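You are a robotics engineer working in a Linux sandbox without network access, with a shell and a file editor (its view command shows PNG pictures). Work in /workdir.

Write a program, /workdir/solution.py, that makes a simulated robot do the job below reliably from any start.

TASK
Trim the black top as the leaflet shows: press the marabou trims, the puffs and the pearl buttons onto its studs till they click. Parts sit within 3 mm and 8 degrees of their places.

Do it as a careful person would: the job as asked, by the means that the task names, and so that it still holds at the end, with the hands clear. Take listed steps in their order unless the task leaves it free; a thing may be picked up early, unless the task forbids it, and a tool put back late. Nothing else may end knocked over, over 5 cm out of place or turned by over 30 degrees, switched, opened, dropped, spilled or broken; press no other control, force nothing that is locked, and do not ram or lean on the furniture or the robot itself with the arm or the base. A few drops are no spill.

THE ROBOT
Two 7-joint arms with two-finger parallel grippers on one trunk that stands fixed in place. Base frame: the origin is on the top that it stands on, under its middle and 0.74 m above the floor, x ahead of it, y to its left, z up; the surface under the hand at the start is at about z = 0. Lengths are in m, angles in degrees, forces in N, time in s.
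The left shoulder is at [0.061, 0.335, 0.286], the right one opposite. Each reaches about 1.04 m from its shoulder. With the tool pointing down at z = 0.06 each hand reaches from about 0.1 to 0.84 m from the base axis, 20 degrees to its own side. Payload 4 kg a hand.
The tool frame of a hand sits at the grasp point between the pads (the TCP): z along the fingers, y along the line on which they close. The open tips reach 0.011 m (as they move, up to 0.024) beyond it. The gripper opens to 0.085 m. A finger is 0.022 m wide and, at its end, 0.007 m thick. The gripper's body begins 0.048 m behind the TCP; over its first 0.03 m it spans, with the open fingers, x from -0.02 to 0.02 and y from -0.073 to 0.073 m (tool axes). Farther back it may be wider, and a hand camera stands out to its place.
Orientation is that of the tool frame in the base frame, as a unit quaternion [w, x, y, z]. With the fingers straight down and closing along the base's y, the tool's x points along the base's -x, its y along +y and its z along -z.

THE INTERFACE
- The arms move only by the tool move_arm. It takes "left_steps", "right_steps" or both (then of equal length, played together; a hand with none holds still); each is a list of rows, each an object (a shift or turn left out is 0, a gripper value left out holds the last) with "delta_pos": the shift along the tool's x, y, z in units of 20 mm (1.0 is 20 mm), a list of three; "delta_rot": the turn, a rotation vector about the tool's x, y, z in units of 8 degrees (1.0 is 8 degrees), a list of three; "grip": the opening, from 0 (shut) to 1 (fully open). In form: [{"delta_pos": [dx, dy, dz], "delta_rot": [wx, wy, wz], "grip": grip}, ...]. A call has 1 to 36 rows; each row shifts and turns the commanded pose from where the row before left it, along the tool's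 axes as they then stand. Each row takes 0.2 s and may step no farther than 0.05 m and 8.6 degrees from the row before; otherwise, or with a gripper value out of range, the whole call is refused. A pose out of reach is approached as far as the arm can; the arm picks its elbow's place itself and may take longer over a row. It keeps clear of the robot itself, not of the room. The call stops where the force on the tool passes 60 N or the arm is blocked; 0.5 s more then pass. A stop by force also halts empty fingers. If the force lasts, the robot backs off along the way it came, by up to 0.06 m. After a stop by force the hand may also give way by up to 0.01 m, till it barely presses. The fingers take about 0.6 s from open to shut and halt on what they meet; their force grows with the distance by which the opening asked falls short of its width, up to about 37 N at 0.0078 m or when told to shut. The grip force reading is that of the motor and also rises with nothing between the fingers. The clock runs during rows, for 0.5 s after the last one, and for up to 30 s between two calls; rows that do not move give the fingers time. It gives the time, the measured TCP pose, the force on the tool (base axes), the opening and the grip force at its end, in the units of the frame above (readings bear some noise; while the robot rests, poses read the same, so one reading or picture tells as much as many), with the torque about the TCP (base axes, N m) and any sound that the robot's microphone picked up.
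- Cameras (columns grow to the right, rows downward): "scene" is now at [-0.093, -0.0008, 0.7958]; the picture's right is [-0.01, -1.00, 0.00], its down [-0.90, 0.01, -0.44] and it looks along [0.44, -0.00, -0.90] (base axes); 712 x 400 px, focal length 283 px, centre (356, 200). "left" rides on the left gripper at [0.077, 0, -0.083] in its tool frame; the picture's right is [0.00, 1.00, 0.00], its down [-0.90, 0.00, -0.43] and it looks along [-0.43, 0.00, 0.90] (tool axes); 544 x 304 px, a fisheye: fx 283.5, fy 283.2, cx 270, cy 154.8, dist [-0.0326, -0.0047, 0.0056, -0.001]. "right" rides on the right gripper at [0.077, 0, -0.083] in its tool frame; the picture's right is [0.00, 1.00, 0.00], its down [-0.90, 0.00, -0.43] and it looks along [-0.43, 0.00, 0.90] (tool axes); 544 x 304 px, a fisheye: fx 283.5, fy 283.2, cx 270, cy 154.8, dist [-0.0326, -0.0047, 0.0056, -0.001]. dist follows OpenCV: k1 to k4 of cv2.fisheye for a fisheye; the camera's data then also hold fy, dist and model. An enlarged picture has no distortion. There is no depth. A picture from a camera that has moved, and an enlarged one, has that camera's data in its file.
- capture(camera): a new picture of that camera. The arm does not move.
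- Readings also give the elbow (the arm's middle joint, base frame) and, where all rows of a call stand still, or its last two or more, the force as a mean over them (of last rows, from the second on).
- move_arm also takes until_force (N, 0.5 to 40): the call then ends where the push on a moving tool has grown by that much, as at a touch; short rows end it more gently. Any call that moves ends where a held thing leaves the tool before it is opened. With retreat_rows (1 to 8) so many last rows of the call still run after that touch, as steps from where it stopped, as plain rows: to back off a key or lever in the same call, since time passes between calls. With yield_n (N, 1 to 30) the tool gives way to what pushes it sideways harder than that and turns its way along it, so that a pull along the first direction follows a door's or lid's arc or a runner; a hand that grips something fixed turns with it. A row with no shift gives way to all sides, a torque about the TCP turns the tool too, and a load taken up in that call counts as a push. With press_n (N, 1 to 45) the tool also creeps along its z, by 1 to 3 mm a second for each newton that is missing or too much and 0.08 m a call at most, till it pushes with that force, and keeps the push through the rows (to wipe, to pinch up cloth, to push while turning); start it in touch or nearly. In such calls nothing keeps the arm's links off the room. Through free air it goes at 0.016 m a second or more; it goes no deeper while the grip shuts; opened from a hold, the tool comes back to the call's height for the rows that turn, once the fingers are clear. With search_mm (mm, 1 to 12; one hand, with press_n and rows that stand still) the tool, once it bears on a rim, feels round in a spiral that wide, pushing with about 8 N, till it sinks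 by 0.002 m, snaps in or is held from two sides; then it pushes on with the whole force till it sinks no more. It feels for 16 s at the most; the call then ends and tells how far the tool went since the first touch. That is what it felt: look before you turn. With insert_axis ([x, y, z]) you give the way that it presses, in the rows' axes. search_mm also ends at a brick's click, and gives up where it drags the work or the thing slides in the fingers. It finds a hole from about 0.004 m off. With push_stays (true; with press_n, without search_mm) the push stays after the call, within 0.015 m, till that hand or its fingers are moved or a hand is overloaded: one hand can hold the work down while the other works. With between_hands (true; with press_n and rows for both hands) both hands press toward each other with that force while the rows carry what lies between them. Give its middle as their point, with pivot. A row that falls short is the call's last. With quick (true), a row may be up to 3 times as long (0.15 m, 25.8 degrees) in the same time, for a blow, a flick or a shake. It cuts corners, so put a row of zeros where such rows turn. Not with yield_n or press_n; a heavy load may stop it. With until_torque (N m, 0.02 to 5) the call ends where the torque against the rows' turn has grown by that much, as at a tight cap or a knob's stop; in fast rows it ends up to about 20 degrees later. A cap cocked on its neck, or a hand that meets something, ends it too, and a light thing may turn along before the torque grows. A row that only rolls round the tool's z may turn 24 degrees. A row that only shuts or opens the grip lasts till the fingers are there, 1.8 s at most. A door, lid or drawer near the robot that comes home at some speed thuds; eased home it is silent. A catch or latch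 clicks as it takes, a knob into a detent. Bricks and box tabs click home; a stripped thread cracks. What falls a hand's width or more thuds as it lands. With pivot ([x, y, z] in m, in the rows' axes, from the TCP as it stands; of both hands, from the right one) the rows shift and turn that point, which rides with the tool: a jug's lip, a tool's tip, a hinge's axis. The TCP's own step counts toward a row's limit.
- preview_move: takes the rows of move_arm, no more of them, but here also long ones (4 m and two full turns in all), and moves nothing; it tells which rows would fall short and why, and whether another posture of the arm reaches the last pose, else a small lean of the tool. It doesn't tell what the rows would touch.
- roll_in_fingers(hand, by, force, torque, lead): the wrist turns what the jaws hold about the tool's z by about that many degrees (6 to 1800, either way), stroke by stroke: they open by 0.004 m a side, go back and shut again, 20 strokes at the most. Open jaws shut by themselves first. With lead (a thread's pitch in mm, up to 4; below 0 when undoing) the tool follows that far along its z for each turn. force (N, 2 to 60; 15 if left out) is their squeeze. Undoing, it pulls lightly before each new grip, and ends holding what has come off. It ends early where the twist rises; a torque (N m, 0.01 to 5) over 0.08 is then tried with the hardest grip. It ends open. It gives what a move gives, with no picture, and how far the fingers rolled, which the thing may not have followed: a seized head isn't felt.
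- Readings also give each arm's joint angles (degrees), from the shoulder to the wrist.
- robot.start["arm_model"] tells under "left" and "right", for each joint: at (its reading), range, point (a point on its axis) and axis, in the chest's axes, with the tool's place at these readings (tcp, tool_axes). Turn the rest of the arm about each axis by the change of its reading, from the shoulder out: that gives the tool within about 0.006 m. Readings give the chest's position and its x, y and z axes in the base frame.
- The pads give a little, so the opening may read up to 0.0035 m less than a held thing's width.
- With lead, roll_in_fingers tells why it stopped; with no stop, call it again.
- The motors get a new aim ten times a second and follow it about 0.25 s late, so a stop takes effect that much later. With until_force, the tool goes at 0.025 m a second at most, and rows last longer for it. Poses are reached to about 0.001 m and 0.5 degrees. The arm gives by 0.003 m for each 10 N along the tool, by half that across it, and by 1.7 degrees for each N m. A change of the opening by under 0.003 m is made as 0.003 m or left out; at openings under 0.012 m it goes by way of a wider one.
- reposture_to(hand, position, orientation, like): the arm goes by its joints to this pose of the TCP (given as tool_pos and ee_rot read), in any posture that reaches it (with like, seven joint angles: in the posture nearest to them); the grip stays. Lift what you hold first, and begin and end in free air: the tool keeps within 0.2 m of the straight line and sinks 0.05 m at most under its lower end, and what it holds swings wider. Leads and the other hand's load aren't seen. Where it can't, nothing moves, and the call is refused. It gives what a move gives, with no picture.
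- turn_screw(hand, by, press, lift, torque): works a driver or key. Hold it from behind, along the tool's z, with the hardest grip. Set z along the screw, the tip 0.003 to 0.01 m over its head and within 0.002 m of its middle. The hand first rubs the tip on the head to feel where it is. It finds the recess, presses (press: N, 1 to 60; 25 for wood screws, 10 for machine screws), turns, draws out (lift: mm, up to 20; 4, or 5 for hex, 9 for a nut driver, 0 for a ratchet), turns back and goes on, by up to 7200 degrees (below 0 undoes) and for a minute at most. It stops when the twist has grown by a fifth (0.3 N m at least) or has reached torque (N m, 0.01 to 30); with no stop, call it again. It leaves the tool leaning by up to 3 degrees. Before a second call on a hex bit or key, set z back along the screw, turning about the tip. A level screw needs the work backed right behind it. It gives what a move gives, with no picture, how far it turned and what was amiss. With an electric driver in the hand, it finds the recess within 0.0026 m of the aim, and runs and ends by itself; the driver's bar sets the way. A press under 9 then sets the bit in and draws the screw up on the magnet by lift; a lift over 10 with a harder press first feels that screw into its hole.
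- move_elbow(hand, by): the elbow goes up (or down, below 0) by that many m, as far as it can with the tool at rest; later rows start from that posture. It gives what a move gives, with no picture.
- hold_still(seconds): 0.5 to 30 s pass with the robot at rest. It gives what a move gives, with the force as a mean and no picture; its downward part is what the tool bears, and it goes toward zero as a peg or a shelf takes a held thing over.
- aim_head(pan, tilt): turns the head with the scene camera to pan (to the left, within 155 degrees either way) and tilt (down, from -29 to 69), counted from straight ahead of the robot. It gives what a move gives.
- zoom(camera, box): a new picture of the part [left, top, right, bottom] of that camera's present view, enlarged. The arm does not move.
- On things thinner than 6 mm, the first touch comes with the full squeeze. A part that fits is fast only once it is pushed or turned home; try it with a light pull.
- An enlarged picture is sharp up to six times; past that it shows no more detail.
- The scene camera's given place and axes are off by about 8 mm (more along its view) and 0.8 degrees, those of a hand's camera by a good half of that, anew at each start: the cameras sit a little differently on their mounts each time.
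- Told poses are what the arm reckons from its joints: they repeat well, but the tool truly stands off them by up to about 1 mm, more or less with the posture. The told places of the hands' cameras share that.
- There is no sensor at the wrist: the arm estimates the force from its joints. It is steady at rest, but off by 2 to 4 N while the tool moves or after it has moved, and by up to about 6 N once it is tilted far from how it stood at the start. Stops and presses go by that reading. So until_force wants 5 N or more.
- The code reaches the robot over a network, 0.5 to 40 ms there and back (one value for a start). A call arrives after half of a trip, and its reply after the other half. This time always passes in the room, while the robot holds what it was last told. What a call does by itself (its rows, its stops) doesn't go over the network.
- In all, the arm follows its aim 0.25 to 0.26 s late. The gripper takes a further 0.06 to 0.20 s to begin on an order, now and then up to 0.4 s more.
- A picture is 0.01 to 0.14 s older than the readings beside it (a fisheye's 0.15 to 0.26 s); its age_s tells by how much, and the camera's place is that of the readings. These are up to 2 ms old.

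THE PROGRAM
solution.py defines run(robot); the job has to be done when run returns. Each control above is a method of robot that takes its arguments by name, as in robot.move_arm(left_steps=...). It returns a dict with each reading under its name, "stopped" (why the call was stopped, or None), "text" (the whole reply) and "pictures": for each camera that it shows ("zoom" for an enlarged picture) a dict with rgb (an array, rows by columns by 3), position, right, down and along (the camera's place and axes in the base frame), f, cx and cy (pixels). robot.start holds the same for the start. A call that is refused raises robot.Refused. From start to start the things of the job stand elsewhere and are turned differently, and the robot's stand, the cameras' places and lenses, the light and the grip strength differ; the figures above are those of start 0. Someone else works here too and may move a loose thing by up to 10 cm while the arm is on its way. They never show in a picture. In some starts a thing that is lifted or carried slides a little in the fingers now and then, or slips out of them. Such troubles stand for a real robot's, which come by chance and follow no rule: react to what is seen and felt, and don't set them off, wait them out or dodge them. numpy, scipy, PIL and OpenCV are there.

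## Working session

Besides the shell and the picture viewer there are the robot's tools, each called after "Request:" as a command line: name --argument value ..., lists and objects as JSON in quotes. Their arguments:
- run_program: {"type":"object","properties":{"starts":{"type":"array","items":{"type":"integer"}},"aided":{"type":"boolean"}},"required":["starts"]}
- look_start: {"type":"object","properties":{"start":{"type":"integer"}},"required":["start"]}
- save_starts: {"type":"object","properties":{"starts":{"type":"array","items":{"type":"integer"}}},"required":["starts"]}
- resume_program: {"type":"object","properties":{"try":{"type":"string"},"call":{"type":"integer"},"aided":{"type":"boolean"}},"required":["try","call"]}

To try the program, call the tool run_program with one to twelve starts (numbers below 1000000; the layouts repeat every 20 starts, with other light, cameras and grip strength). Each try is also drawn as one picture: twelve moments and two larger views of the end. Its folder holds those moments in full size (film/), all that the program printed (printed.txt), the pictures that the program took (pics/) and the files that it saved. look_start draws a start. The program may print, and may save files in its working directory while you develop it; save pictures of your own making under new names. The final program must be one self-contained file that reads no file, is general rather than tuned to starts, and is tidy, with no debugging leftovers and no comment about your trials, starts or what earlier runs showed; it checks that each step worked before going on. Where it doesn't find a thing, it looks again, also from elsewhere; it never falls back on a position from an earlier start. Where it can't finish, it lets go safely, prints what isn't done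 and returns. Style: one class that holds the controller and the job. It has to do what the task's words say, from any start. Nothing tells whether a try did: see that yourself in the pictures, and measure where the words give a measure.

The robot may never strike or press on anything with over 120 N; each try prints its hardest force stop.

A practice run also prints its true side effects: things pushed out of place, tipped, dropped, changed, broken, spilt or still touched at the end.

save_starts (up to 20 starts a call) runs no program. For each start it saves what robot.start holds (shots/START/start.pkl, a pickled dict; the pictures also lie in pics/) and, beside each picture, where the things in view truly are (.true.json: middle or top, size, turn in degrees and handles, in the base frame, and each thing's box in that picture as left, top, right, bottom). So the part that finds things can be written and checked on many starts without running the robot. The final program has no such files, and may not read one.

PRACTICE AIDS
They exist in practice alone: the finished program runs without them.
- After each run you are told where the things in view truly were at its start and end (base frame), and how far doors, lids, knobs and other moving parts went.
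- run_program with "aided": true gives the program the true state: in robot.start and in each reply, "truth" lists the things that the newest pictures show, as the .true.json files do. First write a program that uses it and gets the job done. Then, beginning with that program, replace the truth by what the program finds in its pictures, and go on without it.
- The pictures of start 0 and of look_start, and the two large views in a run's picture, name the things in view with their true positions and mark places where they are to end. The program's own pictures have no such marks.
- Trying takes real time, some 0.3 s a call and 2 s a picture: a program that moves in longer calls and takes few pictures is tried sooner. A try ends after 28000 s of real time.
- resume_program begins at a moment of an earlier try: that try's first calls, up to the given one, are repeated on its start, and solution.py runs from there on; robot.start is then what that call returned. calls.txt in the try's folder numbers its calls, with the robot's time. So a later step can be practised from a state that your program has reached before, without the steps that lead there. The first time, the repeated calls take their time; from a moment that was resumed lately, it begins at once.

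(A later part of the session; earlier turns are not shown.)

```bash
cd /workdir; cat src/3_see* src/4_parts*
```

```text
    # ------------------------------------------------------------------ cameras

    def make_view(self, camera, picture):
        """A pinhole picture, with what is needed to measure in it."""
        return SimpleNamespace(
            camera=camera, rgb=picture["rgb"], position=np.array(picture["position"]), f=picture["f"],
            axes=np.column_stack([picture["right"], picture["down"], picture["along"]]),
            centre=np.array([picture["cx"], picture["cy"]]) - 0.5,
            tools={hand: (*self.pose(hand), self.gap(hand)) for hand in HANDS},
            joints={hand: self.joints(hand) for hand in HANDS})

    def look(self, camera, window=None):
        """A new picture; `window` is (left, top, right, bottom) in focal lengths from the centre."""
        if camera in HANDS:
            self.call("hold_still", seconds=0.5)  # a hand's picture lags behind the readings
        if window is None:
            return self.make_view(camera, self.robot.capture(camera=camera)["pictures"][camera])
        lens = self.robot.start["pictures"][camera]
        height, width = lens["rgb"].shape[:2]
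        box = np.clip(np.multiply(window, lens["f"]) + [lens["cx"], lens["cy"]] * 2, 0, [width, height] * 2)
        reply = self.robot.zoom(camera=camera, box=[int(edge) for edge in box])
        return self.make_view(camera, reply["pictures"]["zoom"])

    def scene_look(self, points):
        """An enlarged picture from the head that holds these points."""
        view = self.scene_view
        spread = (self.project(view, points) - view.centre) / view.f
        return self.look("scene", np.r_[spread.min(axis=0), spread.max(axis=0)])

    def camera_pose(self, view, mount=None):
        """The told pose of a camera, corrected for how it sits on its mount."""
        mount = self.mount[view.camera] if mount is None else mount
        return view.position + view.axes @ mount[:3], view.axes @ cv2.Rodrigues(mount[3:])[0]

    def project(self, view, points):
        position, axes = self.camera_pose(view)
        local = (points - position) @ axes
        return view.centre + view.f * local[..., :2] / np.maximum(local[..., 2:], 1e-3)

    def on_level(self, view, pixels, z, mount=None):
        """Where the rays through these pixels meet the level z."""
        position, axes = self.camera_pose(view, mount)
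        flat = (pixels - view.centre) / view.f
        rays = flat @ axes[:, :2].T + axes[:, 2]
        return position + rays * (z - position[2]) / np.minimum(rays[..., 2:], -1e-3)

    def sample(self, view, image, points):
        """The image's values at these points of the room; NaN outside it."""
        pixels = self.project(view, points).astype(np.float32)
        return cv2.remap(image, pixels, None, cv2.INTER_LINEAR, borderValue=(np.nan,) * 4)

    @staticmethod
    def brightness(view):
        return np.log(view.rgb.astype(np.float32).mean(axis=2) + 8)

    # ------------------------------------------------------------------ the board

    def from_board(self, points, z=0.0, board=None):
        """Points (x, y) of the board's frame in the base frame, at height z."""
        x, y, yaw = self.board if board is None else board
        return np.asarray(points) @ turn("z", yaw)[:, :2].T + [x, y, z]

    def to_board(self, points):
        return (points - [*self.board[:2], 0.0]) @ turn("z", self.board[2])

    def spot_top(self, view):
        """The rough pose of the black top: a dark oblong with a light border."""
        cell = 0.005
        xs, ys = np.arange(-0.1, 0.85, cell), np.arange(-0.75, 0.75, cell)
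        grid = lattice(xs, ys, STUD_Z)
        bright = self.sample(view, self.brightness(view), grid)
        bright = np.nan_to_num(bright, nan=float(np.nanmedian(bright)))
        span = np.arange(-48, 49) * cell
        best = (0.0, None)
        for yaw in range(-30, 31, 3):
            local = lattice(span, span)[..., :2] @ turn("z", yaw)[:2, :2]
            outside = np.max(np.abs(local - TOP_MIDDLE) - TOP_HALF, axis=-1)
            inner, border = outside < -0.005, (outside > 0.005) & (outside < 0.03)
            kernel = (border / border.sum() - inner / inner.sum()).astype(np.float32)
            contrast = cv2.filter2D(bright, -1, kernel)
            i, j = np.unravel_index(contrast.argmax(), contrast.shape)
            best = max(best, (contrast[i, j], (xs[i], ys[j], yaw)), key=lambda entry: entry[0])
        return np.array(best[1]) if best[0] > 0.5 else None

    def find_studs(self, view):
        """The pixels of the bright discs on the dark cloth."""
        cell = 0.0005
        xs, ys = np.arange(-0.17, 0.19, cell), np.arange(-0.22, 0.22, cell)
        grid = self.from_board(lattice(xs, ys)[..., :2], STUD_Z)
        bright = self.sample(view, cv2.GaussianBlur(self.brightness(view), (0, 0), 0.7), grid)
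        unseen = np.isnan(bright)
        bright[unseen] = 0
        raised = bright - cv2.morphologyEx(bright, cv2.MORPH_OPEN, np.ones((37, 37), np.uint8))
        labels, _ = ndimage.label(raised > 0.4)
        found = []
        for index, box in enumerate(ndimage.find_objects(labels), 1):
            blob = labels[box] == index
            if not 18 < min(blob.shape) <= max(blob.shape) < 44 or ndimage.binary_dilation(unseen[box]).any():
                continue
            blob &= raised[box] > 0.55 * np.median(raised[box][blob])
            hull = cv2.convexHull(np.argwhere(blob).astype(np.float32))
            moments = cv2.moments(hull)
            radius = np.sqrt(moments["m00"] / np.pi)
            if abs(radius * cell / STUD_RADIUS - 1) > 0.25 or cv2.minEnclosingCircle(hull)[1] > 1.16 * radius:
                continue
            middle = np.array([moments["m10"], moments["m01"]]) / moments["m00"] + [box[0].start, box[1].start]
            found.append(self.from_board(middle * cell + [xs[0], ys[0]], STUD_Z))
        return self.project(view, np.array(found).reshape(-1, 3))

    def match_studs(self, view, reach):
        """The pixels of the studs in view, and which studs they are; the board may be `reach` off."""
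        pixels = self.find_studs(view)
        seen = self.on_level(view, pixels, STUD_Z)[:, :2]
        best = (0.0, np.zeros(len(seen), bool), np.zeros(len(seen), int))
        for twist in (0.0, -1.5, 1.5, -3.0, 3.0) if reach > 0.01 else (0.0,):
            offsets = seen[:, None] - self.from_board(STUDS, board=self.board + [0, 0, twist])[:, :2]
            for shift in offsets[np.linalg.norm(offsets, axis=2) < reach]:
                misses = np.linalg.norm(offsets - shift, axis=2)
                votes = np.maximum(1 - (misses.min(axis=1) / min(reach, 0.008)) ** 2, 0)
                if votes.sum() > best[0]:
                    best = (votes.sum(), votes > 0, misses.argmin(axis=1))
        return pixels[best[1]], best[2][best[1]]

    def fit_studs(self, sightings, free_mount=True, free_board=True):
        """Fits the board's pose and the camera's mount to studs; returns them and the scatter."""
        spread = np.r_[[0.008] * 3, [0.015] * 3] if free_mount else np.full(6, 1e-6)
        spread = np.r_[spread, [0.1, 0.1, 20.0] if free_board else [1e-6] * 3]
        guess = np.r_[self.mount[sightings[0][0].camera], self.board]

        def misses(change):
            x = guess + change * spread
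            return np.concatenate([
                (self.on_level(view, pixels, STUD_Z, x[:6]) - self.from_board(STUDS[which], STUD_Z, x[6:]))[:, :2]
                for view, pixels, which in sightings]).ravel()

        change = least_squares(lambda c: np.r_[misses(c) / 0.0008, c], np.zeros(9), loss="soft_l1").x
        fitted = guess + change * spread
        return fitted[:6], fitted[6:], np.sqrt(np.mean(misses(change) ** 2))

    def find_board(self):
        """Finds the board from the head, turning the head if it isn't in view."""
        view = self.make_view("scene", self.robot.start["pictures"]["scene"])
        for aim in (None, (0, 60), (25, 55), (-25, 55), (0, 45)):
            if aim:
                self.call("aim_head", pan=aim[0], tilt=aim[1])
                view = self.look("scene")
            self.scene_view, self.board = view, self.spot_top(view)
            if self.board is None:
                continue
            close = self.scene_look(self.from_board(STUDS * 1.4, STUD_Z))
            pixels, which = self.match_studs(close, 0.03)
            if len(which) >= 9:
                self.board = self.fit_studs([(close, pixels, which)], free_mount=False)[1]
                return
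        raise RuntimeError("the top's studs can't be found")

    def calibrate(self, hand):
        """Looks at the studs from several sides, to learn the board's pose and the camera's mount."""
        sightings = []
        for swivel in (-115, 0, 115, 60, -60):
            pos = self.from_board((0.0, -0.06 * np.sin(np.radians(swivel))), 0.19)
            q = self.posture(hand, pos, pointing_down(heading(pos - self.arms[hand].shoulder) + swivel))
            if q is None or not self.attempt(self.swing, hand, q):
                continue
            view = self.look(hand, WIDE)
            pixels, which = self.match_studs(view, 0.04)
            if len(which) >= 6:
                sightings.append((view, pixels, which))
            if len(sightings) >= 3:
                mount, board, scatter = self.fit_studs(sightings)
                self.note(f"{hand} camera fitted to the studs within {scatter * 1000:.2f} mm")
                if scatter < 0.0015:
                    self.mount[hand], self.board = mount, board
                    return sightings
        raise RuntimeError(f"the {hand} camera can't be fitted to the studs")

    def rest_posture(self, hand):
        """A posture well out to the hand's own side, as far as the wall allows."""
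        side = 1 if hand == "left" else -1
        for bearing in range(55, -20, -5):
            pos = self.arms[hand].shoulder + turn("z", side * bearing) @ [0.33, 0, -0.05]
            q = self.posture(hand, pos, pointing_down(side * bearing))
            balls = np.vstack([self.arm_balls(hand, q)[1], self.hand_balls(*self.forward(hand, q)[:2], FULL_GAP)])
            if (self.room_clearance(balls[:, :3]) - balls[:, 3]).min() > 0.06:
                break
        return q

    def park(self, *hands):
        """Takes these arms to their rest, unless they are there."""
        for hand in hands:
            rest = self.rest_posture(hand)
            self.resting[hand] = self.robot_balls(hand, rest)
            if np.abs(self.joints(hand) - rest).max() > 0.03:
                self.swing(hand, rest)

    # ------------------------------------------------------------------ the room

    def guess_room(self):
        """Until they are measured, the leaflet and the walls are taken to be close round the board."""
        leaflet = self.from_board((BOARD_MIDDLE[0] + BOARD_HALF[0] + LEAFLET_FOOT[0] + 0.01, 0.0))
        self.room = SimpleNamespace(leaflet=np.r_[leaflet[:2], self.board[2]],
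                                    back=leaflet[0] + LEAFLET_FOOT[0], left=leaflet[1] + 0.6)

    def measure_leaflet(self, view):
        """Fits the light face of the leaflet to the picture by its top and side edges."""
        slope = LEAFLET_RIDGE - LEAFLET_FOOT * [-1, 1, 1]
        sides = [(LEAFLET_RIDGE * [1, side, 1] - share * slope, [0, side, 0])
                 for side in (-1, 1) for share in np.linspace(0.05, 0.9, 14)]
        ridge = [(LEAFLET_RIDGE * [1, share, 1], slope / np.linalg.norm(slope)) for share in np.linspace(-1, 1, 20)]
        edge, outward = (np.array(column, float) for column in zip(*sides, *ridge))
        bright = cv2.GaussianBlur(self.brightness(view), (0, 0), 1.0)
        x, y, yaw = self.room.leaflet
        shifts = np.array(list(itertools.product(np.arange(-0.03, 0.04, 0.002), np.arange(-0.06, 0.06, 0.002), [0])))
        best = (0.0, self.room.leaflet)
        for twist in yaw + np.arange(-6, 7):
            inner, outer = (self.sample(view, bright, (edge + step * outward) @ turn("z", twist).T
                                        + [x, y, 0] + shifts[:, None]) for step in (-0.002, 0.002))
            score = np.clip(np.nan_to_num(inner - outer), -0.05, 0.2).mean(axis=1)
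            if score.max() > best[0]:
                best = (score.max(), np.r_[shifts[score.argmax(), :2] + [x, y], twist])
        self.room.leaflet = best[1]

    def measure_walls(self, views):
        """The walls stand where the table's colour ends, behind the leaflet and to the left."""
        x, y, _ = self.room.leaflet
        across = np.arange(0.26, 0.55, 0.005)
        scans = {"back": (x + np.arange(0.03, 0.2, 0.002), np.r_[y - across, y + across], (0, 1, 2)),
                 "left": (y + np.arange(0.45, 0.8, 0.002), np.arange(x - 0.4, x + 0.05, 0.005), (1, 0, 2))}
        for wall, (out, along, order) in scans.items():
            grid = lattice(out, along)[..., order]
            tints = []
            for view in views:
                tint = self.tints(view)[1]
                tint[self.robot_mask(view)] = np.nan
                tints.append(self.sample(view, tint, grid))
            tint = np.hstack(tints)
            rise = tint[6:] - tint[:-6]
            rise = np.clip(np.nan_to_num(rise), -0.15, 0.15).sum(axis=1) / np.maximum(np.isfinite(rise).sum(axis=1), 20)
            if rise.max() > 0.03:
                top = np.maximum(rise - 0.7 * rise.max(), 0) * (np.abs(np.arange(len(rise)) - rise.argmax()) < 8)
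                setattr(self.room, wall, np.average(out[3:-3], weights=top))

    def measure_room(self):
        """With both arms at rest: fits the head's camera to the studs, then finds leaflet and walls."""
        self.call("aim_head", pan=float(heading(self.board[:2] - self.scene_view.position[:2]) / 2), tilt=62)
        self.scene_view = self.look("scene")
        view = self.scene_look(np.vstack([self.from_board(STUDS * 1.4, STUD_Z),
                                          self.from_board([(0.38, 0.25), (0.38, -0.25)], 0.28)]))
        pixels, which = self.match_studs(view, 0.04)
        if len(which) >= 9:
            self.mount["scene"] = self.fit_studs([(view, pixels, which)], free_board=False)[0]
        self.measure_leaflet(view)
        self.measure_walls(self.table_views())

    def table_views(self):
        """Enlarged pictures from the head of the table's two halves, and of the board."""
        areas = [[(x, side * y) for x in (-0.32, 0.42) for y in (-0.03, 0.68)] for side in (1, -1)]
        return [self.scene_look(self.from_board(area)) for area in areas + [corners(BOARD_MIDDLE, BOARD_HALF + 0.04)]]

    # ------------------------------------------------------------------ the parts

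    @staticmethod
    def tints(view):
        """Redness and blueness of each pixel, and its brightness."""
        blur = 1.2 if view.camera in HANDS else 0.9
        red, green, blue = np.log(cv2.GaussianBlur(view.rgb.astype(np.float32), (0, 0), blur) + 6).transpose(2, 0, 1)
        return red - green, blue - green, cv2.GaussianBlur(view.rgb.astype(np.float32).mean(axis=2), (0, 0), 0.6)
< truncated lines 269-276 >
...]
        return [np.array([(sign * x, side * y, z) for x, near, far, z in shape for y in (near, far) for sign in (-1, 1)])
                @ rot.T + pos for shape in shapes for side in (-1, 1)]

    def silhouette(self, view, blocks):
        """The pixels that these convex blocks cover."""
        mask = np.zeros(view.rgb.shape[:2], np.uint8)
        position, axes = self.camera_pose(view)
        for block in blocks:
            depth = (block - position) @ axes[:, 2] - 0.02
            ahead, behind = block[depth > 0], block[depth <= 0]
            if len(ahead):
                share = depth[depth > 0][:, None] / (depth[depth > 0][:, None] - depth[depth <= 0])
                cuts = ahead[:, None] + share[..., None] * (behind - ahead[:, None])
                pixels = self.project(view, np.vstack([ahead, cuts.reshape(-1, 3)]))
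                cv2.fillConvexPoly(mask, cv2.convexHull(np.clip(pixels, -2e4, 2e4).round().astype(np.int32)), 1)
        return mask > 0

    def robot_mask(self, view):
        """The pixels in which the robot or the leaflet may be seen."""
        x, y, yaw = self.room.leaflet
        wedge = np.vstack([corners(0, LEAFLET_FOOT + 0.004), LEAFLET_RIDGE * [1, 1.02, 1.02],
                           LEAFLET_RIDGE * [1, -1.02, 1.02]])
        blocks = [wedge @ turn("z", yaw).T + [x, y, 0], corners(PLATE_MIDDLE, PLATE_HALF + 0.005)]
        ring = np.array([(np.cos(a), np.sin(a), 0) for a in np.radians(np.arange(0, 360, 30))])
        posts = [(arm.shoulder * [1, 1, 0], arm.shoulder, 0.053) for arm in self.arms.values()]
        posts += MAST[:-1] if view.camera == "scene" else MAST
        blocks += [np.vstack([a + ring * radius, b + ring * radius]) for a, b, radius in posts]
        balls = []
        for hand, (pos, rot, gap) in view.tools.items():
            balls += self.arm_balls(hand, view.joints[hand])
            if hand == view.camera:
                blocks += self.finger_blocks(pos, rot, gap)
            else:
                balls.append(self.hand_balls(pos, rot, gap) + [0, 0, 0, 0.01])
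        for ball in np.vstack(balls):
            ray = ball[:3] - view.position
            facing = Rotation.align_vectors([ray / np.linalg.norm(ray)], [UP])[0].as_matrix()
            blocks.append(ball[:3] + ring @ facing.T * ball[3] * 1.1)
        return self.silhouette(view, blocks)

    def board_blocks(self):
        """The board and its two brackets."""
        boxes = [corners(np.r_[BOARD_MIDDLE, BOARD_Z / 2], np.r_[BOARD_HALF + 0.004, BOARD_Z / 2])]
        boxes += [corners(BRACKET_MIDDLE * [1, side, 1], BRACKET_HALF + 0.002) for side in (-1, 1)]
        return [self.from_board(box[:, :2]) + box * UP for box in boxes]

    def on_table(self, points, margin=0.0):
        """Whether these points lie over the table."""
        local = self.to_board(points)
        return ((points[..., 0] < self.room.back - margin) & (points[..., 1] < self.room.left - margin)
                & (local[..., 0] > TABLE_FRONT + margin) & (local[..., 1] > TABLE_RIGHT + margin))

    def read_colours(self, view):
        """Adds to a view each kind's pixels, told against the table's colour, and the pixels that hide the table."""
        if hasattr(view, "masks"):
            return
        red, blue, bright = self.tints(view)
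        spots = self.on_level(view, np.indices(bright.shape)[::-1].transpose(1, 2, 0), 0.0)
        view.hidden = self.robot_mask(view) | ~self.on_table(spots, 0.003)
        view.board = self.silhouette(view, self.board_blocks())
        bare = ~view.hidden & ~view.board & self.on_table(spots, 0.02)
        if bare.mean() > 0.05 or view.camera not in self.table_tint:
            bare &= bright > 0.6 * np.percentile(bright[bare], 80)
            self.table_tint[view.camera] = [np.median(channel[bare]) for channel in (red, blue, bright)]
        table_red, table_blue, table_bright = self.table_tint[view.camera]
        ground = cv2.medianBlur(bright.astype(np.uint8), 41)
        far = np.linalg.norm(spots - view.position, axis=2) > 0.24
        pearl = (bright > 1.12 * ground) & far
        red, blue, bright = red - table_red, blue - table_blue, bright / table_bright
        gold = (blue - red < np.where(far, -0.12, -0.2)) & (blue < -0.08) & (bright > 0.1)
        view.masks = {"button": gold | (pearl & ndimage.binary_dilation(gold, iterations=10)),
                      "white trim": (blue - red > 0.06) & (red < 0.06) & (bright > 0.42),
                      "black trim": (bright < (0.33 if view.camera == "scene" else 0.25)) & (red < 0.12) & (blue > -0.1),
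                      "puff": (red > 0.2) & (blue > 0.1)}

    @staticmethod
    def outline(part):
        """Points on a part's convex shape."""
        shape = KINDS[part.kind]
        angles = np.radians(np.arange(7.5, 360, 15))
        points = np.array([(radius * np.cos(a) + np.sign(np.cos(a)) * shape.half, radius * np.sin(a), z)
                           for radius, z in shape.outline for a in angles])
        return points @ turn("z", part.yaw).T + part.pos

    def fit_part(self, view, kind, blob, hidden):
        """The part on the table whose outline matches a blob, or None."""
        pixels = np.argwhere(blob)[:, ::-1]
        hull = cv2.convexHull(pixels.astype(np.float32))[:, 0]
        flat = self.on_level(view, hull, KINDS[kind].waist)
        middle, (length, width), angle = cv2.minAreaRect(flat[:, :2].astype(np.float32))
        guess = np.r_[middle, np.radians(angle + 90 * (width > length))]
        angles = np.radians(np.arange(0, 360, 10))
        ways = np.column_stack([np.cos(angles), np.sin(angles)])
        outermost = hull[(hull @ ways.T).argmax(axis=0)]
        free = ~ndimage.binary_dilation(hidden, iterations=3, border_value=1)[tuple(outermost[:, ::-1].astype(int).T)]
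        if free.mean() < 0.4:
            return None
        ways, extent = ways[free], (outermost * ways).sum(axis=1)[free] + 0.5
        shape = self.outline(Part(kind, np.zeros(3)))
        pixel = np.linalg.norm(flat.mean(axis=0) - view.position) / view.f

        def misses(x):
            points = shape @ cv2.Rodrigues(UP * x[2])[0].T + [x[0], x[1], 0.0]
            reach = (self.project(view, points) @ ways.T).max(axis=0)
            return np.r_[(reach - extent) * pixel, 2e-3 * (x[2] - guess[2])]

        fit = least_squares(misses, guess, loss="soft_l1", f_scale=0.001, x_scale=[1, 1, 20])
        misfit = np.sqrt(np.mean(fit.fun ** 2))
        allowed = pixel + (0.003 if kind in self.dropped else 0.0012)
        if misfit > allowed or len(pixels) < {"button": 0.0, "puff": 0.55}.get(kind, 0.7) * cv2.contourArea(hull):
            return None
        return Part(kind, np.r_[fit.x[:2], 0.0], np.degrees(fit.x[2]) if KINDS[kind].half else 0.0, free.mean())

    @staticmethod
    def match_shape(kind, grid, layers):
        """The best score of a part's shape on maps over a grid, and the part that has it.

        A layer is a map, a band of distances outward from the part's edge, and the weight of the map's mean there.
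        """
        shape, step = KINDS[kind], grid[1, 0] - grid[0, 0]
        count = int((shape.half + shape.radius + 0.006) / np.linalg.norm(step))
        span = np.arange(-count, count + 1) * np.linalg.norm(step)
        matches = []
        for yaw in range(0, 180, 3) if shape.half else (0,):
            reach = turn("z", yaw)[:, 0] * shape.half
            outward = to_segment(lattice(span, span), -reach, reach) - shape.radius
            score = 0.0
            for image, near, far, weight in layers:
                band = (outward > near) & (outward < far)
                score = score + cv2.filter2D(np.float32(image), -1, np.float32(band * weight / band.sum()))
            matches.append((score.max(), Part(kind, grid.reshape(-1, 3)[score.argmax()].copy(), heading(step) + yaw)))
        return max(matches, key=lambda match: match[0])

    def split_blob(self, view, kind, blob, middle):
        """The parts that make up a blob, if it is one of several that touch."""
        span = np.arange(-0.13, 0.13, 0.0012)
        grid = middle + lattice(span, span)
        left = np.nan_to_num(self.sample(view, np.float32(blob), grid))
        area, parts = left.sum(), []
        while len(parts) < 3 and left.sum() > 0.25 * area:
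            score, part = self.match_shape(kind, grid, [(left, -1, -0.001, 1), (left, 0.002, 0.006, -0.5)])
            if score < 0.65:
                break
            parts.append(replace(part, pos=part.pos * [1, 1, 0], whole=0.75))
            left[self.part_clearance(grid, parts[-1]) < 0.002] = 0
        return parts if len(parts) > 1 and left.sum() < 0.25 * area else []

    def find_parts(self, view):
        """The parts in a picture that lie on the table."""
        self.read_colours(view)
        hidden = view.hidden | view.board
        found = []
        for kind, mask in view.masks.items():
            shape = KINDS[kind]
            tidy, span = (cv2.MORPH_CLOSE, 5) if kind == "button" else (cv2.MORPH_OPEN, 3)
            mask = cv2.morphologyEx((mask & ~hidden).astype(np.uint8), tidy, np.ones((span, span), np.uint8))
            labels, _ = ndimage.label(mask, np.ones((3, 3)))
            for index, box in enumerate(ndimage.find_objects(labels), 1):
                middle = self.on_level(view, np.array([(side.start + side.stop) / 2 for side in box[::-1]]), shape.waist)
                size = np.hypot(*labels[box].shape) * np.linalg.norm(middle - view.position) / view.f
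                if 0.4 < size / (2 * shape.radius + 2 * shape.half) < 3.5:
                    part = self.fit_part(view, kind, labels == index, hidden)
                    found += [part] if part else self.split_blob(view, kind, labels == index, middle)
        return found

    def shows(self, view, points):
        """Whether a picture shows these points near the table."""
        self.read_colours(view)
        covered = (view.hidden | view.board).astype(np.float32)
        ahead = (points - view.position) @ view.axes[:, 2] > 0.02
        return ahead & (self.sample(view, covered, points[None])[0] < 0.5) if len(points) else ahead

    def out_of_sight(self, points):
        return ~np.any([self.shows(view, points) for view in self.overview], axis=0)

    def is_gone(self, view, part):
        """Whether a picture shows the spot where a part lay, and little of its colour there."""
        outline = self.outline(part)
        return (self.shows(view, outline).mean() > 0.75
                and view.masks[part.kind][self.silhouette(view, [outline]) & ~view.hidden].mean() < KINDS[part.kind].cover)

    def note_parts(self, view):
        """Brings the list of loose parts up to date with a picture."""
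        standing = [part for part in self.parts if part.tilt == 0]
        self.parts = [part for part in self.parts if not self.is_gone(view, part)]
        for part in self.find_parts(view):
            if part.kind in self.dropped and not any(
                    other.kind == part.kind and np.linalg.norm(other.pos - part.pos) < 0.008 for other in standing):
                part.tilt = None
            twins = [other for other in self.loose(part.kind) if self.part_clearance(part.pos, other) < 0.004]
            if part.whole > 0.7 or not twins:
                self.parts = [other for other in self.parts if other not in twins] + [part]

    def loose(self, kind):
        return [part for part in self.parts if part.kind == kind]

    def survey(self):
        """Looks over the table from the head, with both arms out of the way."""
        self.park(*HANDS)
        self.overview = self.table_views()
        for view in self.overview:
            self.note_parts(view)

    def peer_at(self, spot, distance):
        """A picture of a spot of the table from a hand's camera, or None if none gets a sight of it."""
        for pitch, hand in itertools.product((10, 30, -15), self.nearer_hands(spot)):
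            options = []
            for yaw in range(0, 360, 30):
                rot = pointing_down(yaw, pitch)
                eye = spot - rot @ [-0.2, 0, 1] * distance
                q = self.posture(hand, eye - rot @ HAND_CAMERA, rot)
                if q is not None and self.room_clearance(np.linspace(spot, eye, 8)[1:]).min() > 0.01:
                    room = self.clearance(hand, q, self.gap(hand), self.resting[self.other(hand)])
                    options += [(abs(q[0]) + abs(q[6]), yaw, q)] if room > 0.03 and abs(q[0]) < 2.0 else []
            if options:
                self.park(self.other(hand))
                if self.attempt(self.swing, hand, min(options)[2]):
                    return self.look(hand, WIDE)
        return None

    def search(self, kind):
        """Looks for a part with the hands: where the head can't see, then all over the table from nearer by."""
        table = self.from_board(lattice(np.arange(-0.39, 0.37, 0.03), np.arange(-0.57, 0.63, 0.03)).reshape(-1, 3)[:, :2])
        table = table[self.on_table(table, 0.01) & (self.room_clearance(table) > 0.012) & (self.off_board(table) > 0.015)]
        for cells, distance in ((table[self.out_of_sight(table)], 0.31), (table, 0.24)):
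            while len(cells) and not self.loose(kind):
                crowd = (np.linalg.norm(cells[:, None] - cells, axis=2) < 0.08).sum(axis=1)
                spot = cells[(crowd / (np.linalg.norm(cells[:, :2] - self.board[:2], axis=1) + 0.05) ** 3).argmax()]
                view = self.peer_at(spot, distance)
                done = np.linalg.norm(cells - spot, axis=1) < 0.04
                if view:
                    self.note_parts(view)
                    done |= np.all([self.shows(view, cells + turn("z", side)[:, 0] * 0.015) for side in (0, 120, 240)], axis=0)
                cells = cells[~done]

    def off_board(self, points):
        """How far these points lie outside the board, seen from above."""
        return beyond(np.abs(self.to_board(points)[..., :2] - BOARD_MIDDLE) - BOARD_HALF)

    def held_ends(self, view, part):
        """How far each end of a part lies from where it should, along its heading; NaN where it isn't seen."""
        facing = turn("z", part.yaw)
        middle = part.pos + UP * KINDS[part.kind].waist
        along = (self.on_level(view, self.project(view, self.outline(part)), middle[2]) - middle) @ facing[:, 0]
        image = np.log(view.rgb.astype(np.float32) + 6) @ np.float32(CONTRAST[part.kind])
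        outward = np.arange(-0.007, 0.0071, 0.0002)
        ends = []
        for end in (along.max(), along.min()):
            grid = lattice(end + np.sign(end) * outward, np.linspace(-0.003, 0.003, 25))
            profile = self.sample(view, image, grid @ facing.T + middle).mean(axis=1)
            fall = np.nan_to_num(-10 * ndimage.gaussian_filter1d(profile, 4, order=1, mode="nearest"))
            ends.append(np.sign(end) * outward[fall.argmax()] if fall.max() > 1.2 else np.nan)
        return np.array(ends)
```

```bash
cd /workdir; cat src/5_plan* src/6_hand*
```

```text
    # ------------------------------------------------------------------ planning

    def make_grasp(self, kind, pitch, roll, along, play):
        """A tool pose in a part's frame, with the camera toward its x and the finger tips just above its foot."""
        shape = KINDS[kind]
        rot = pointing_down(0, pitch, roll)
        gap = 2 * shape.radius + play
        spare = 0.0 if roll else max(shape.spare - abs(pitch) / 12000, 0.002)
        height = spare - (corners(UP * TIP, [0.011, gap / 2 + 0.007, 0]) @ rot[2]).min()
        pad = rot @ [-0.005 * np.clip(pitch / 25, -1, 1), 0, TIP - 0.004]
        across = (shape.waist - height - pad[2]) * rot[2, 1] / rot[1, 1] - pad[1]
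        pos = np.array([along - pad[0], across, height])
        load = (self.outline(Part(kind, np.zeros(3)))[::3] - pos) @ rot
        return SimpleNamespace(kind=kind, pos=pos, rot=rot, gap=gap, roll=roll, load=load)

    def grasps(self, kind, leans, rolls=None):
        """Groups of grasps with these pitches, the most upright first; with `rolls` they may be off centre, too."""
        trim = KINDS[kind].half > 0
        offsets = (0,) if rolls is None else (0, 0.025, -0.025, 0.042, -0.042) if trim else (0, 0.005, -0.005)
        for lean, roll in sorted(itertools.product(leans, rolls if rolls and trim else (0,)),
                                 key=lambda pair: pair[0] + 3 * pair[1]):
            for play in (0.016, 0.008)[roll > 0:] if lean + roll <= 55 else ():
                yield [self.make_grasp(kind, pitch, side, along, play)
                       for along, pitch, side in itertools.product(offsets, {lean, -lean}, {roll, -roll})]

    @staticmethod
    def tool_at(grasp, stop):
        """The tool's pose that holds a part at a stop (x, y, z, heading)."""
        facing = turn("z", stop[3])
        return stop[:3] + facing @ grasp.pos, facing @ grasp.rot

    def tamping_pose(self, grasp, stop):
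        """The pose in which the shut finger tips rest on a part at a stop."""
        facing = turn("z", stop[3])
        tip = grasp.rot @ [np.clip(-grasp.rot[2, 0] / 5, -0.0095, 0.0095), 0, TIP]
        return stop[:3] + facing @ (UP * KINDS[grasp.kind].outline[-1][1] - tip), facing @ grasp.rot

    def part_clearance(self, points, part):
        """Distance of each point from a part."""
        shape = KINDS[part.kind]
        reach = turn("z", part.yaw)[:, 0] * shape.half
        middle = part.pos + UP * shape.waist
        return to_segment(points, middle - reach, middle + reach) - shape.radius

    def obstacle_gaps(self, points, target):
        """Distance of each point from the board and the parts but the target."""
        local = self.to_board(points)
        folded = np.column_stack([local[:, 0], np.abs(local[:, 1]), local[:, 2]])
        board = np.column_stack([np.abs(local[:, :2] - BOARD_MIDDLE) - BOARD_HALF, local[:, 2] - BOARD_Z + 0.002])
        gaps = [beyond(board), beyond(np.abs(folded - BRACKET_MIDDLE) - BRACKET_HALF),
                (np.linalg.norm((folded - CUP_MIDDLE) / CUP_HALF, axis=1) - 1) * 0.03 + 0.006]
        gaps += [self.part_clearance(points, part) for part in self.parts + self.placed if part is not target]
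        return np.minimum.reduce(gaps)

    def fingers_fit(self, pose, gap, target):
        """Whether the hand in this pose keeps off the table, the board and the parts but the target."""
        balls = self.hand_balls(*pose, gap)
        return (np.minimum(self.obstacle_gaps(balls[:, :3], target), balls[:, 2] + 0.004) - balls[:, 3]).min() > 0.0015

    def leeway(self, part, target):
        """How much bare table there is all round a part, if the target weren't there."""
        shape = KINDS[part.kind]
        spine = part.pos + UP * shape.waist + np.linspace(-1, 1, 7)[:, None] * turn("z", part.yaw)[:, 0] * shape.half
        gaps = np.minimum(self.obstacle_gaps(spine, target), self.room_clearance(spine))
        return (gaps.min() - shape.radius) * self.on_table(spine, 0.05).all()

    def stances(self, hand, grasp, part, gap, keep):
        """The ways in which a hand can be at a part or a place with this grasp: headings and postures."""
        found = []
        for yaw in part.yaw + np.arange(0, 360, 180 if KINDS[part.kind].half or part.tilt == 90 else 15):
            stop = np.r_[part.pos, yaw]
            pos, rot = self.tool_at(grasp, stop)
            failed = any(hand == miss[0] and np.linalg.norm(pos - miss[1]) < 0.006 and np.trace(rot.T @ miss[2]) > 2.98
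                         for miss in self.misses)
            q = self.posture(hand, pos, rot) if not failed and self.fingers_fit((pos, rot), gap, part) else None
            if q is None:
                continue
            room = self.clearance(hand, q, gap, self.resting[self.other(hand)])
            above = [(pos + UP * 0.04, rot)] + ([self.tamping_pose(grasp, stop)] if part in self.places else [])
            back = [drawn_back(pos, rot, share * HOVER) for share in (0.5, 1)]
            hover = self.trace(hand, q, back, gap, keep) if room >= keep else None
            if hover is not None and self.trace(hand, q, above, gap, keep) is not None:
                wound = -np.degrees(q[0] + q[6])
                found.append(SimpleNamespace(yaw=wound + wrap(yaw - wound), q=q, hover=hover,
                                             cost=abs(q[6]) / 3 + 20 * max(0.05 - room, 0)))
        return found

    def way(self, grasp, stops):
        """The tool's poses along straight legs between stops, without the first."""
        poses = []
        for a, b in zip(stops, stops[1:]):
            count = int(np.ceil(max(np.linalg.norm((b - a)[:3]) / 0.02, abs((b - a)[3]) / 6)))
            poses += [self.tool_at(grasp, stop) for stop in np.linspace(a, b, count + 1)[1:]]
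        return poses

    def route(self, hand, q, grasp, start, end, keep):
        """The stops by which a held part gets from one stop up and over to above another, or None."""
        height = max(KINDS[grasp.kind].carry, start[2] + 0.035)
        first, last = np.r_[start[:2], height], np.r_[end[:2], height]
        ring = first + 0.05 * np.array([turn("z", angle)[:, 0] for angle in range(0, 360, 20)])
        clear = ring[self.room_clearance(ring).argmax()] if self.room_clearance(first[None])[0] < 0.09 else first
        detours = [self.from_board(spot, height) for spot in itertools.product(
            (-0.2, -0.08, 0.05), (-0.42, -0.28, -0.14, 0, 0.14, 0.28, 0.42))]
        detours.sort(key=lambda spot: np.linalg.norm(spot - first) + np.linalg.norm(spot - last))
        for middle, out, shares in itertools.product(
                [(first + last) / 2] + detours[:8], [clear, first][:1 + (clear is not first)], ((0.5, 0.5), (0, 1))):
            stops = [start] + [np.r_[spot, start[3] + share * (end[3] - start[3])]
                               for spot, share in zip((first, out, middle, middle, last), (0, 0, *shares, 1))]
            if self.trace(hand, q, self.way(grasp, stops), 2 * KINDS[grasp.kind].radius, keep, grasp.load) is not None:
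                return stops
        return None

    def transfer(self, hand, grasp, part, targets, keep):
        """A plan to take a part to one of these targets with this hand and grasp, or None."""
        picks = self.stances(hand, grasp, part, grasp.gap, keep)
        for target in targets if picks else ():
            puts = self.stances(hand, grasp, target, 2 * KINDS[part.kind].radius + RELEASE, keep)
            pairs = sorted(itertools.product(picks, puts),
                           key=lambda pair: pair[0].cost + pair[1].cost + abs(pair[0].yaw - pair[1].yaw) / 120)
            for pick, put in pairs[:2]:
                if self.route(hand, pick.q, grasp, np.r_[part.pos, pick.yaw], np.r_[target.pos, put.yaw], keep):
                    return SimpleNamespace(hand=hand, grasp=grasp, part=part, target=target, pick=pick, put=put, keep=keep)
        return None

    def best_transfer(self, parts, targets, keep, leans, rolls=None):
        """The most upright transfer of one of these parts, by the nearer hand if it can."""
        for grasps in self.grasps(parts[0].kind, leans, rolls):
            for rank, grasp, part in itertools.product((0, 1), grasps, parts):
                plan = self.transfer(self.nearer_hands(part.pos)[rank], grasp, part, targets, keep)
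                if plan:
                    return plan
        return None

    def free_spots(self, part):
        """Ways to lay a part on bare table well in reach: the near and roomy ones first."""
        spots = self.from_board(list(itertools.product(np.arange(-0.28, 0.19, 0.04), np.arange(-0.52, 0.53, 0.04))))
        reach = np.min([np.linalg.norm((spots - arm.shoulder)[:, :2], axis=1) for arm in self.arms.values()], axis=0)
        spots = spots[(self.room_clearance(spots) > 0.09) & self.on_table(spots, 0.09) & (reach > 0.27) & (reach < 0.65)]
        options = []
        for spot, unseen in zip(spots, self.out_of_sight(spots)):
            for swivel in (0, 45, -45, 90) if KINDS[part.kind].half or part.tilt else (0,):
                target = replace(part, pos=spot, yaw=part.yaw + swivel)
                room = self.leeway(target, part)
                if room > 0.02:
                    options.append((np.linalg.norm(spot - part.pos) + 0.3 * unseen + 8 * max(0.045 - room, 0), target))
        return [target for _, target in sorted(options, key=lambda option: option[0])]

    def fetch_plan(self, parts, useful):
        """A plan to put one of these parts on a free spot where it is `useful`, or None."""
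        options = []
        for part in parts:
            targets = self.free_spots(part)
            others, self.parts = self.parts, [other for other in self.parts if other is not part]
            options.append((part, list(itertools.islice(filter(useful, targets), 24))[::3]))
            self.parts = others
        for (keep, rolls), (part, targets) in itertools.product(
                ((KEEP, (0, 14, 20)), (0.008, (0, 14, 20, 26)), (0.005, (26, 32))), options):
            plan = self.best_transfer([part], targets, keep, (0, 10, 17, 25, 35, 45), rolls) if targets else None
            if plan:
                return plan
        return None

    def make_plan(self, parts, place):
        """The most upright way to bring one of these parts to a place, by way of a free spot if need be."""
        gap = 2 * KINDS[place.kind].radius + RELEASE
        for keep in (KEEP, 0.008):
            leans = [lean for lean in (0, 10, 17, 25) if any(
                self.stances(hand, grasp, place, gap, keep)
                for hand in HANDS for grasp in next(self.grasps(place.kind, [lean])))]
            leans = leans[:2 if place.kind == "button" else 3]
            plan = leans and (self.best_transfer(parts, [place], keep, leans) or self.fetch_plan(
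                parts, lambda part: self.best_transfer([part], [place], keep, leans)))
            if plan:
                return plan
        raise RuntimeError(f"no {place.kind} can be reached")

    # ------------------------------------------------------------------ handling

    def held_part(self, hand, grasp):
        """Where the part in a hand is, by the tool's pose."""
        pos, rot = self.pose(hand)
        facing = rot @ grasp.rot.T
        return Part(grasp.kind, pos - facing @ grasp.pos, heading(facing[:, 0]))

    def holds(self, hand):
        return self.gap(hand) > 0.008

    def withdraw(self, hand, distance=HOVER):
        """Draws a hand back along its fingers."""
        self.move(hand, *drawn_back(*self.pose(hand), distance))

    def let_go(self, hand, kind):
        self.set_gap(hand, 2 * KINDS[kind].radius + RELEASE)
        self.withdraw(hand)

    def lose(self, kind, how):
        """Notes that a part lies nobody knows where or which way up, and ends the step."""
        self.dropped.add(kind)
        self.astray = True
        raise RuntimeError(f"the {kind} {how}")

    def sight(self, hand, expected, reach=0.012):
        """A part as the hand above it sees it. One that has gone astray may be taken unseen."""
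        self.note_parts(self.look(hand, CLOSE))
        self.parts = [part for part in self.parts if part is not expected]
        for part in self.loose(expected.kind):
            swivel = wrap(part.yaw - expected.yaw, 180) if KINDS[part.kind].half else 0.0
            if np.linalg.norm(part.pos - expected.pos) < reach and abs(swivel) < 1000 * reach:
                part.yaw = expected.yaw + swivel
                return part
        if not self.astray:
            raise RuntimeError(f"the {expected.kind} isn't seen where it lay")
        return expected

    def grip(self, hand, grasp, part, stop):
        """Goes down round a part and shuts the fingers; returns what went wrong, or None."""
        pos, rot = self.tool_at(grasp, stop)
        self.move(hand, *drawn_back(pos, rot, 0.035))
        if self.feel(hand, pos + UP * 0.003 * bool(grasp.roll), rot, 0.004) and (self.pose(hand)[0] - pos)[2] > 0.004:
            return "the fingers met something on their way round"
        if part.tilt == 0 and not (np.abs(self.held_ends(self.look(hand, CLOSE), self.held_part(hand, grasp))) < 0.004).any():
            return "the fingers aren't round"
        if grasp.roll:
            # The lower finger rises as it shuts, unless it bears on the table.
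            self.feel(hand, pos - UP * 0.003, rot)
        self.set_gap(hand, 0)
        if not self.holds(hand) or self.gap(hand) > 2 * KINDS[part.kind].radius + 0.004:
            return "the fingers didn't get"
        return None

    def pick(self, plan):
        """Grips the plan's part; returns the stop at which it is held."""
        hand, grasp, kind = plan.hand, plan.grasp, plan.part.kind
        self.misses.append((hand, *self.tool_at(grasp, np.r_[plan.part.pos, plan.pick.yaw])))
        self.park(self.other(hand))
        self.set_gap(hand, grasp.gap)
        self.swing(hand, plan.pick.hover)
        part = self.sight(hand, plan.part)
        if plan.part.tilt and np.linalg.norm(part.pos - plan.part.pos) < 0.006:
            part.pos = plan.part.pos
        stop = np.r_[part.pos, plan.pick.yaw + part.yaw - plan.part.yaw]
        if not self.fingers_fit(self.tool_at(grasp, stop), grasp.gap, part):
            raise RuntimeError(f"there is no room for the fingers beside the {kind}")
        trouble = self.grip(hand, grasp, part, stop)
        if trouble:
            self.set_gap(hand, grasp.gap)
            self.withdraw(hand)
            self.note_parts(self.look(hand, WIDE))
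            raise RuntimeError(f"{trouble} the {kind}")
        self.misses.pop()
        self.parts = [other for other in self.parts if other is not part]
        held = self.held_part(hand, grasp)
        return np.r_[held.pos[:2], stop[2], stop[3] + wrap(held.yaw - stop[3])]

    def check_hold(self, hand, grasp):
        """Ends the step, with the hand clear, if the part has slipped out of it."""
        if not self.holds(hand):
            self.withdraw(hand, 0.05)
            self.lose(grasp.kind, "has slipped out of the fingers")

    def carry(self, hand, grasp, poses):
        """Carries the held part through these poses, or sets it down where the arm is stopped."""
        if self.play(hand, self.rows(hand, poses)):
            self.call("hold_still", seconds=0.5)
            if self.holds(hand):
                self.set_down(hand, grasp, 0.06)
                self.lose(grasp.kind, "was set down where the arm was stopped")
        self.check_hold(hand, grasp)

    def set_down(self, hand, grasp, depth):
        """Lowers the held part till it stands, by `depth` at the most, and lets go of it."""
        pos, rot = self.pose(hand)
        self.feel(hand, pos - UP * depth, rot, 0.002)
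        self.check_hold(hand, grasp)
        self.let_go(hand, grasp.kind)

    def sight_studs(self, hand, place):
        """Where a place lies by the studs near it, as the hand above it sees them; from the side if they are hidden."""
        pos, rot = self.pose(hand)
        aside = rot[:, 1] * [1, 1, 0] * 0.025 * np.sign(rot[:, 1] @ (self.from_board((0, 0)) - pos))
        offsets, weights = [np.zeros(3)], [40.0]
        for again in (False, True):
            if again:
                self.move(hand, pos + aside, rot)
            view = self.look(hand, WIDE)
            pixels, which = self.match_studs(view, 0.005)
            expected = self.from_board(STUDS[which], STUD_Z)
            offsets += list(self.on_level(view, pixels, STUD_Z) - expected)
            weights += list(1 / (0.06 ** 2 + np.sum((expected - place.pos) ** 2, axis=1)))
            if sum(weights) > 180:
                break
        return place.pos + np.average(offsets, axis=0, weights=weights)

    def press(self, hand, force, **options):
        """Presses straight down, giving way sideways unless told otherwise."""
        options = options or {"yield_n": 3}
        self.play(hand, [{}] * 6, press_n=force, insert_axis=(self.pose(hand)[1].T @ -UP).tolist(), **options)

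    def push_home(self, hand, pos, first):
        """Presses ever harder till it clicks, as long as the tool stays near a position; then eases off."""
        for force in (*range(first, 46, 10), None):
            off = self.pose(hand)[0] - pos
            if self.fast or np.linalg.norm(off[:2]) > 0.006 or off[2] < -0.003:
                break
            if force:
                self.press(hand, force)
            else:
                self.move(hand, self.pose(hand)[0] - UP * 0.002, self.pose(hand)[1])
        self.press(hand, 5)

    def seat(self, hand, grasp, stop):
        """Feels the held part onto its studs and presses it; returns whether it sits on them, fast or not.

        A part that slides off a stud is set on again, a little against the way it slid.
        """
        pos, rot = self.tool_at(grasp, stop)
        self.fast = False
        aim = pos
        for _ in range(3):
            self.carry(hand, grasp, [(np.r_[aim[:2], self.pose(hand)[0][2]], rot)])
            if not self.feel(hand, aim + UP * 0.009, rot, 0.004):
                self.feel(hand, aim - UP * 0.005, rot)
            if self.holds(hand) and 0.0013 < (self.pose(hand)[0] - pos)[2] < 0.007:
                self.press(hand, 15, search_mm=4)
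            if self.holds(hand) and (self.pose(hand)[0] - pos)[2] < 0.007:
                self.push_home(hand, pos, 15)
            off = self.pose(hand)[0] - pos
            if self.fast or not self.holds(hand) or (off[2] < -0.002 and np.linalg.norm(off[:2]) < 0.005):
                return True
            self.carry(hand, grasp, [(self.pose(hand)[0] + UP * 0.012, rot), (pos + off * [1, 1, 0] + UP * 0.022, rot)])
            aim = aim - 0.0025 * off * [1, 1, 0] / np.linalg.norm(off[:2]).clip(0.002)
        return False

    def tamp(self, hand, grasp, stop):
        """Presses a part that sits on its studs with the shut finger tips."""
        pos, rot = self.tamping_pose(grasp, stop)
        here = self.pose(hand)[0]
        level = max(here[2], pos[2] + 0.008)
        self.move(hand, np.r_[here[:2], level], rot)
        self.set_gap(hand, 0)
        self.move(hand, np.r_[pos[:2], level], rot)
        self.feel(hand, pos - UP * 0.004, rot)
        if abs((self.pose(hand)[0] - pos)[2]) < 0.003:
            self.push_home(hand, pos, 25)

    def fasten(self, hand, grasp, place, stop, offset):
        """Fastens the part that is held above a place, `offset` along it from the grasp; returns whether it let go."""
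        stop = np.r_[self.sight_studs(hand, place), stop[3]]
        if not self.seat(hand, grasp, stop - np.r_[turn("z", stop[3])[:, 0] * offset, 0]):
            return False
        if self.holds(hand):
            self.set_gap(hand, 2 * KINDS[grasp.kind].radius + RELEASE)
        if not self.fast:
            self.tamp(hand, grasp, stop)
        self.withdraw(hand)
        if not self.fast:
            self.lose(grasp.kind, "hasn't clicked")
        self.placed.append(place)
        return True

    def carry_out(self, plan):
        """Takes a part to the plan's target: onto its studs, or to a spot of the table."""
        hand, grasp, target = plan.hand, plan.grasp, plan.target
        start, end = self.pick(plan), np.r_[target.pos, plan.put.yaw]
        ends = self.held_ends(self.look(hand, CLOSE), self.held_part(hand, grasp)) if target in self.places else [0.0]
        stops = self.route(hand, self.joints(hand), grasp, start, end, 0.6 * plan.keep)
        if not stops or not np.isfinite(ends).any():
            self.misses.append((hand, *self.pose(hand)))
            self.let_go(hand, grasp.kind)
            self.parts.append(plan.part)
            raise RuntimeError(f"the {grasp.kind} can't be carried in this grip")
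        self.carry(hand, grasp, self.way(grasp, stops))
        if target in self.places:
            if self.fasten(hand, grasp, target, end, np.nanmean(ends)):
                return
            self.note(f"the {grasp.kind} won't go on, and goes back for a new grip")
            self.carry(hand, grasp, self.way(grasp, [np.r_[self.held_part(hand, grasp).pos, end[3]]] + stops[:0:-1]))
            self.dropped.add(grasp.kind)
            target = replace(plan.part, tilt=None)
        self.set_down(hand, grasp, stops[-1][2] + 0.001)
        self.parts.append(replace(target, tilt=0.0 if target.tilt == 0 else None))
        self.astray = False
```

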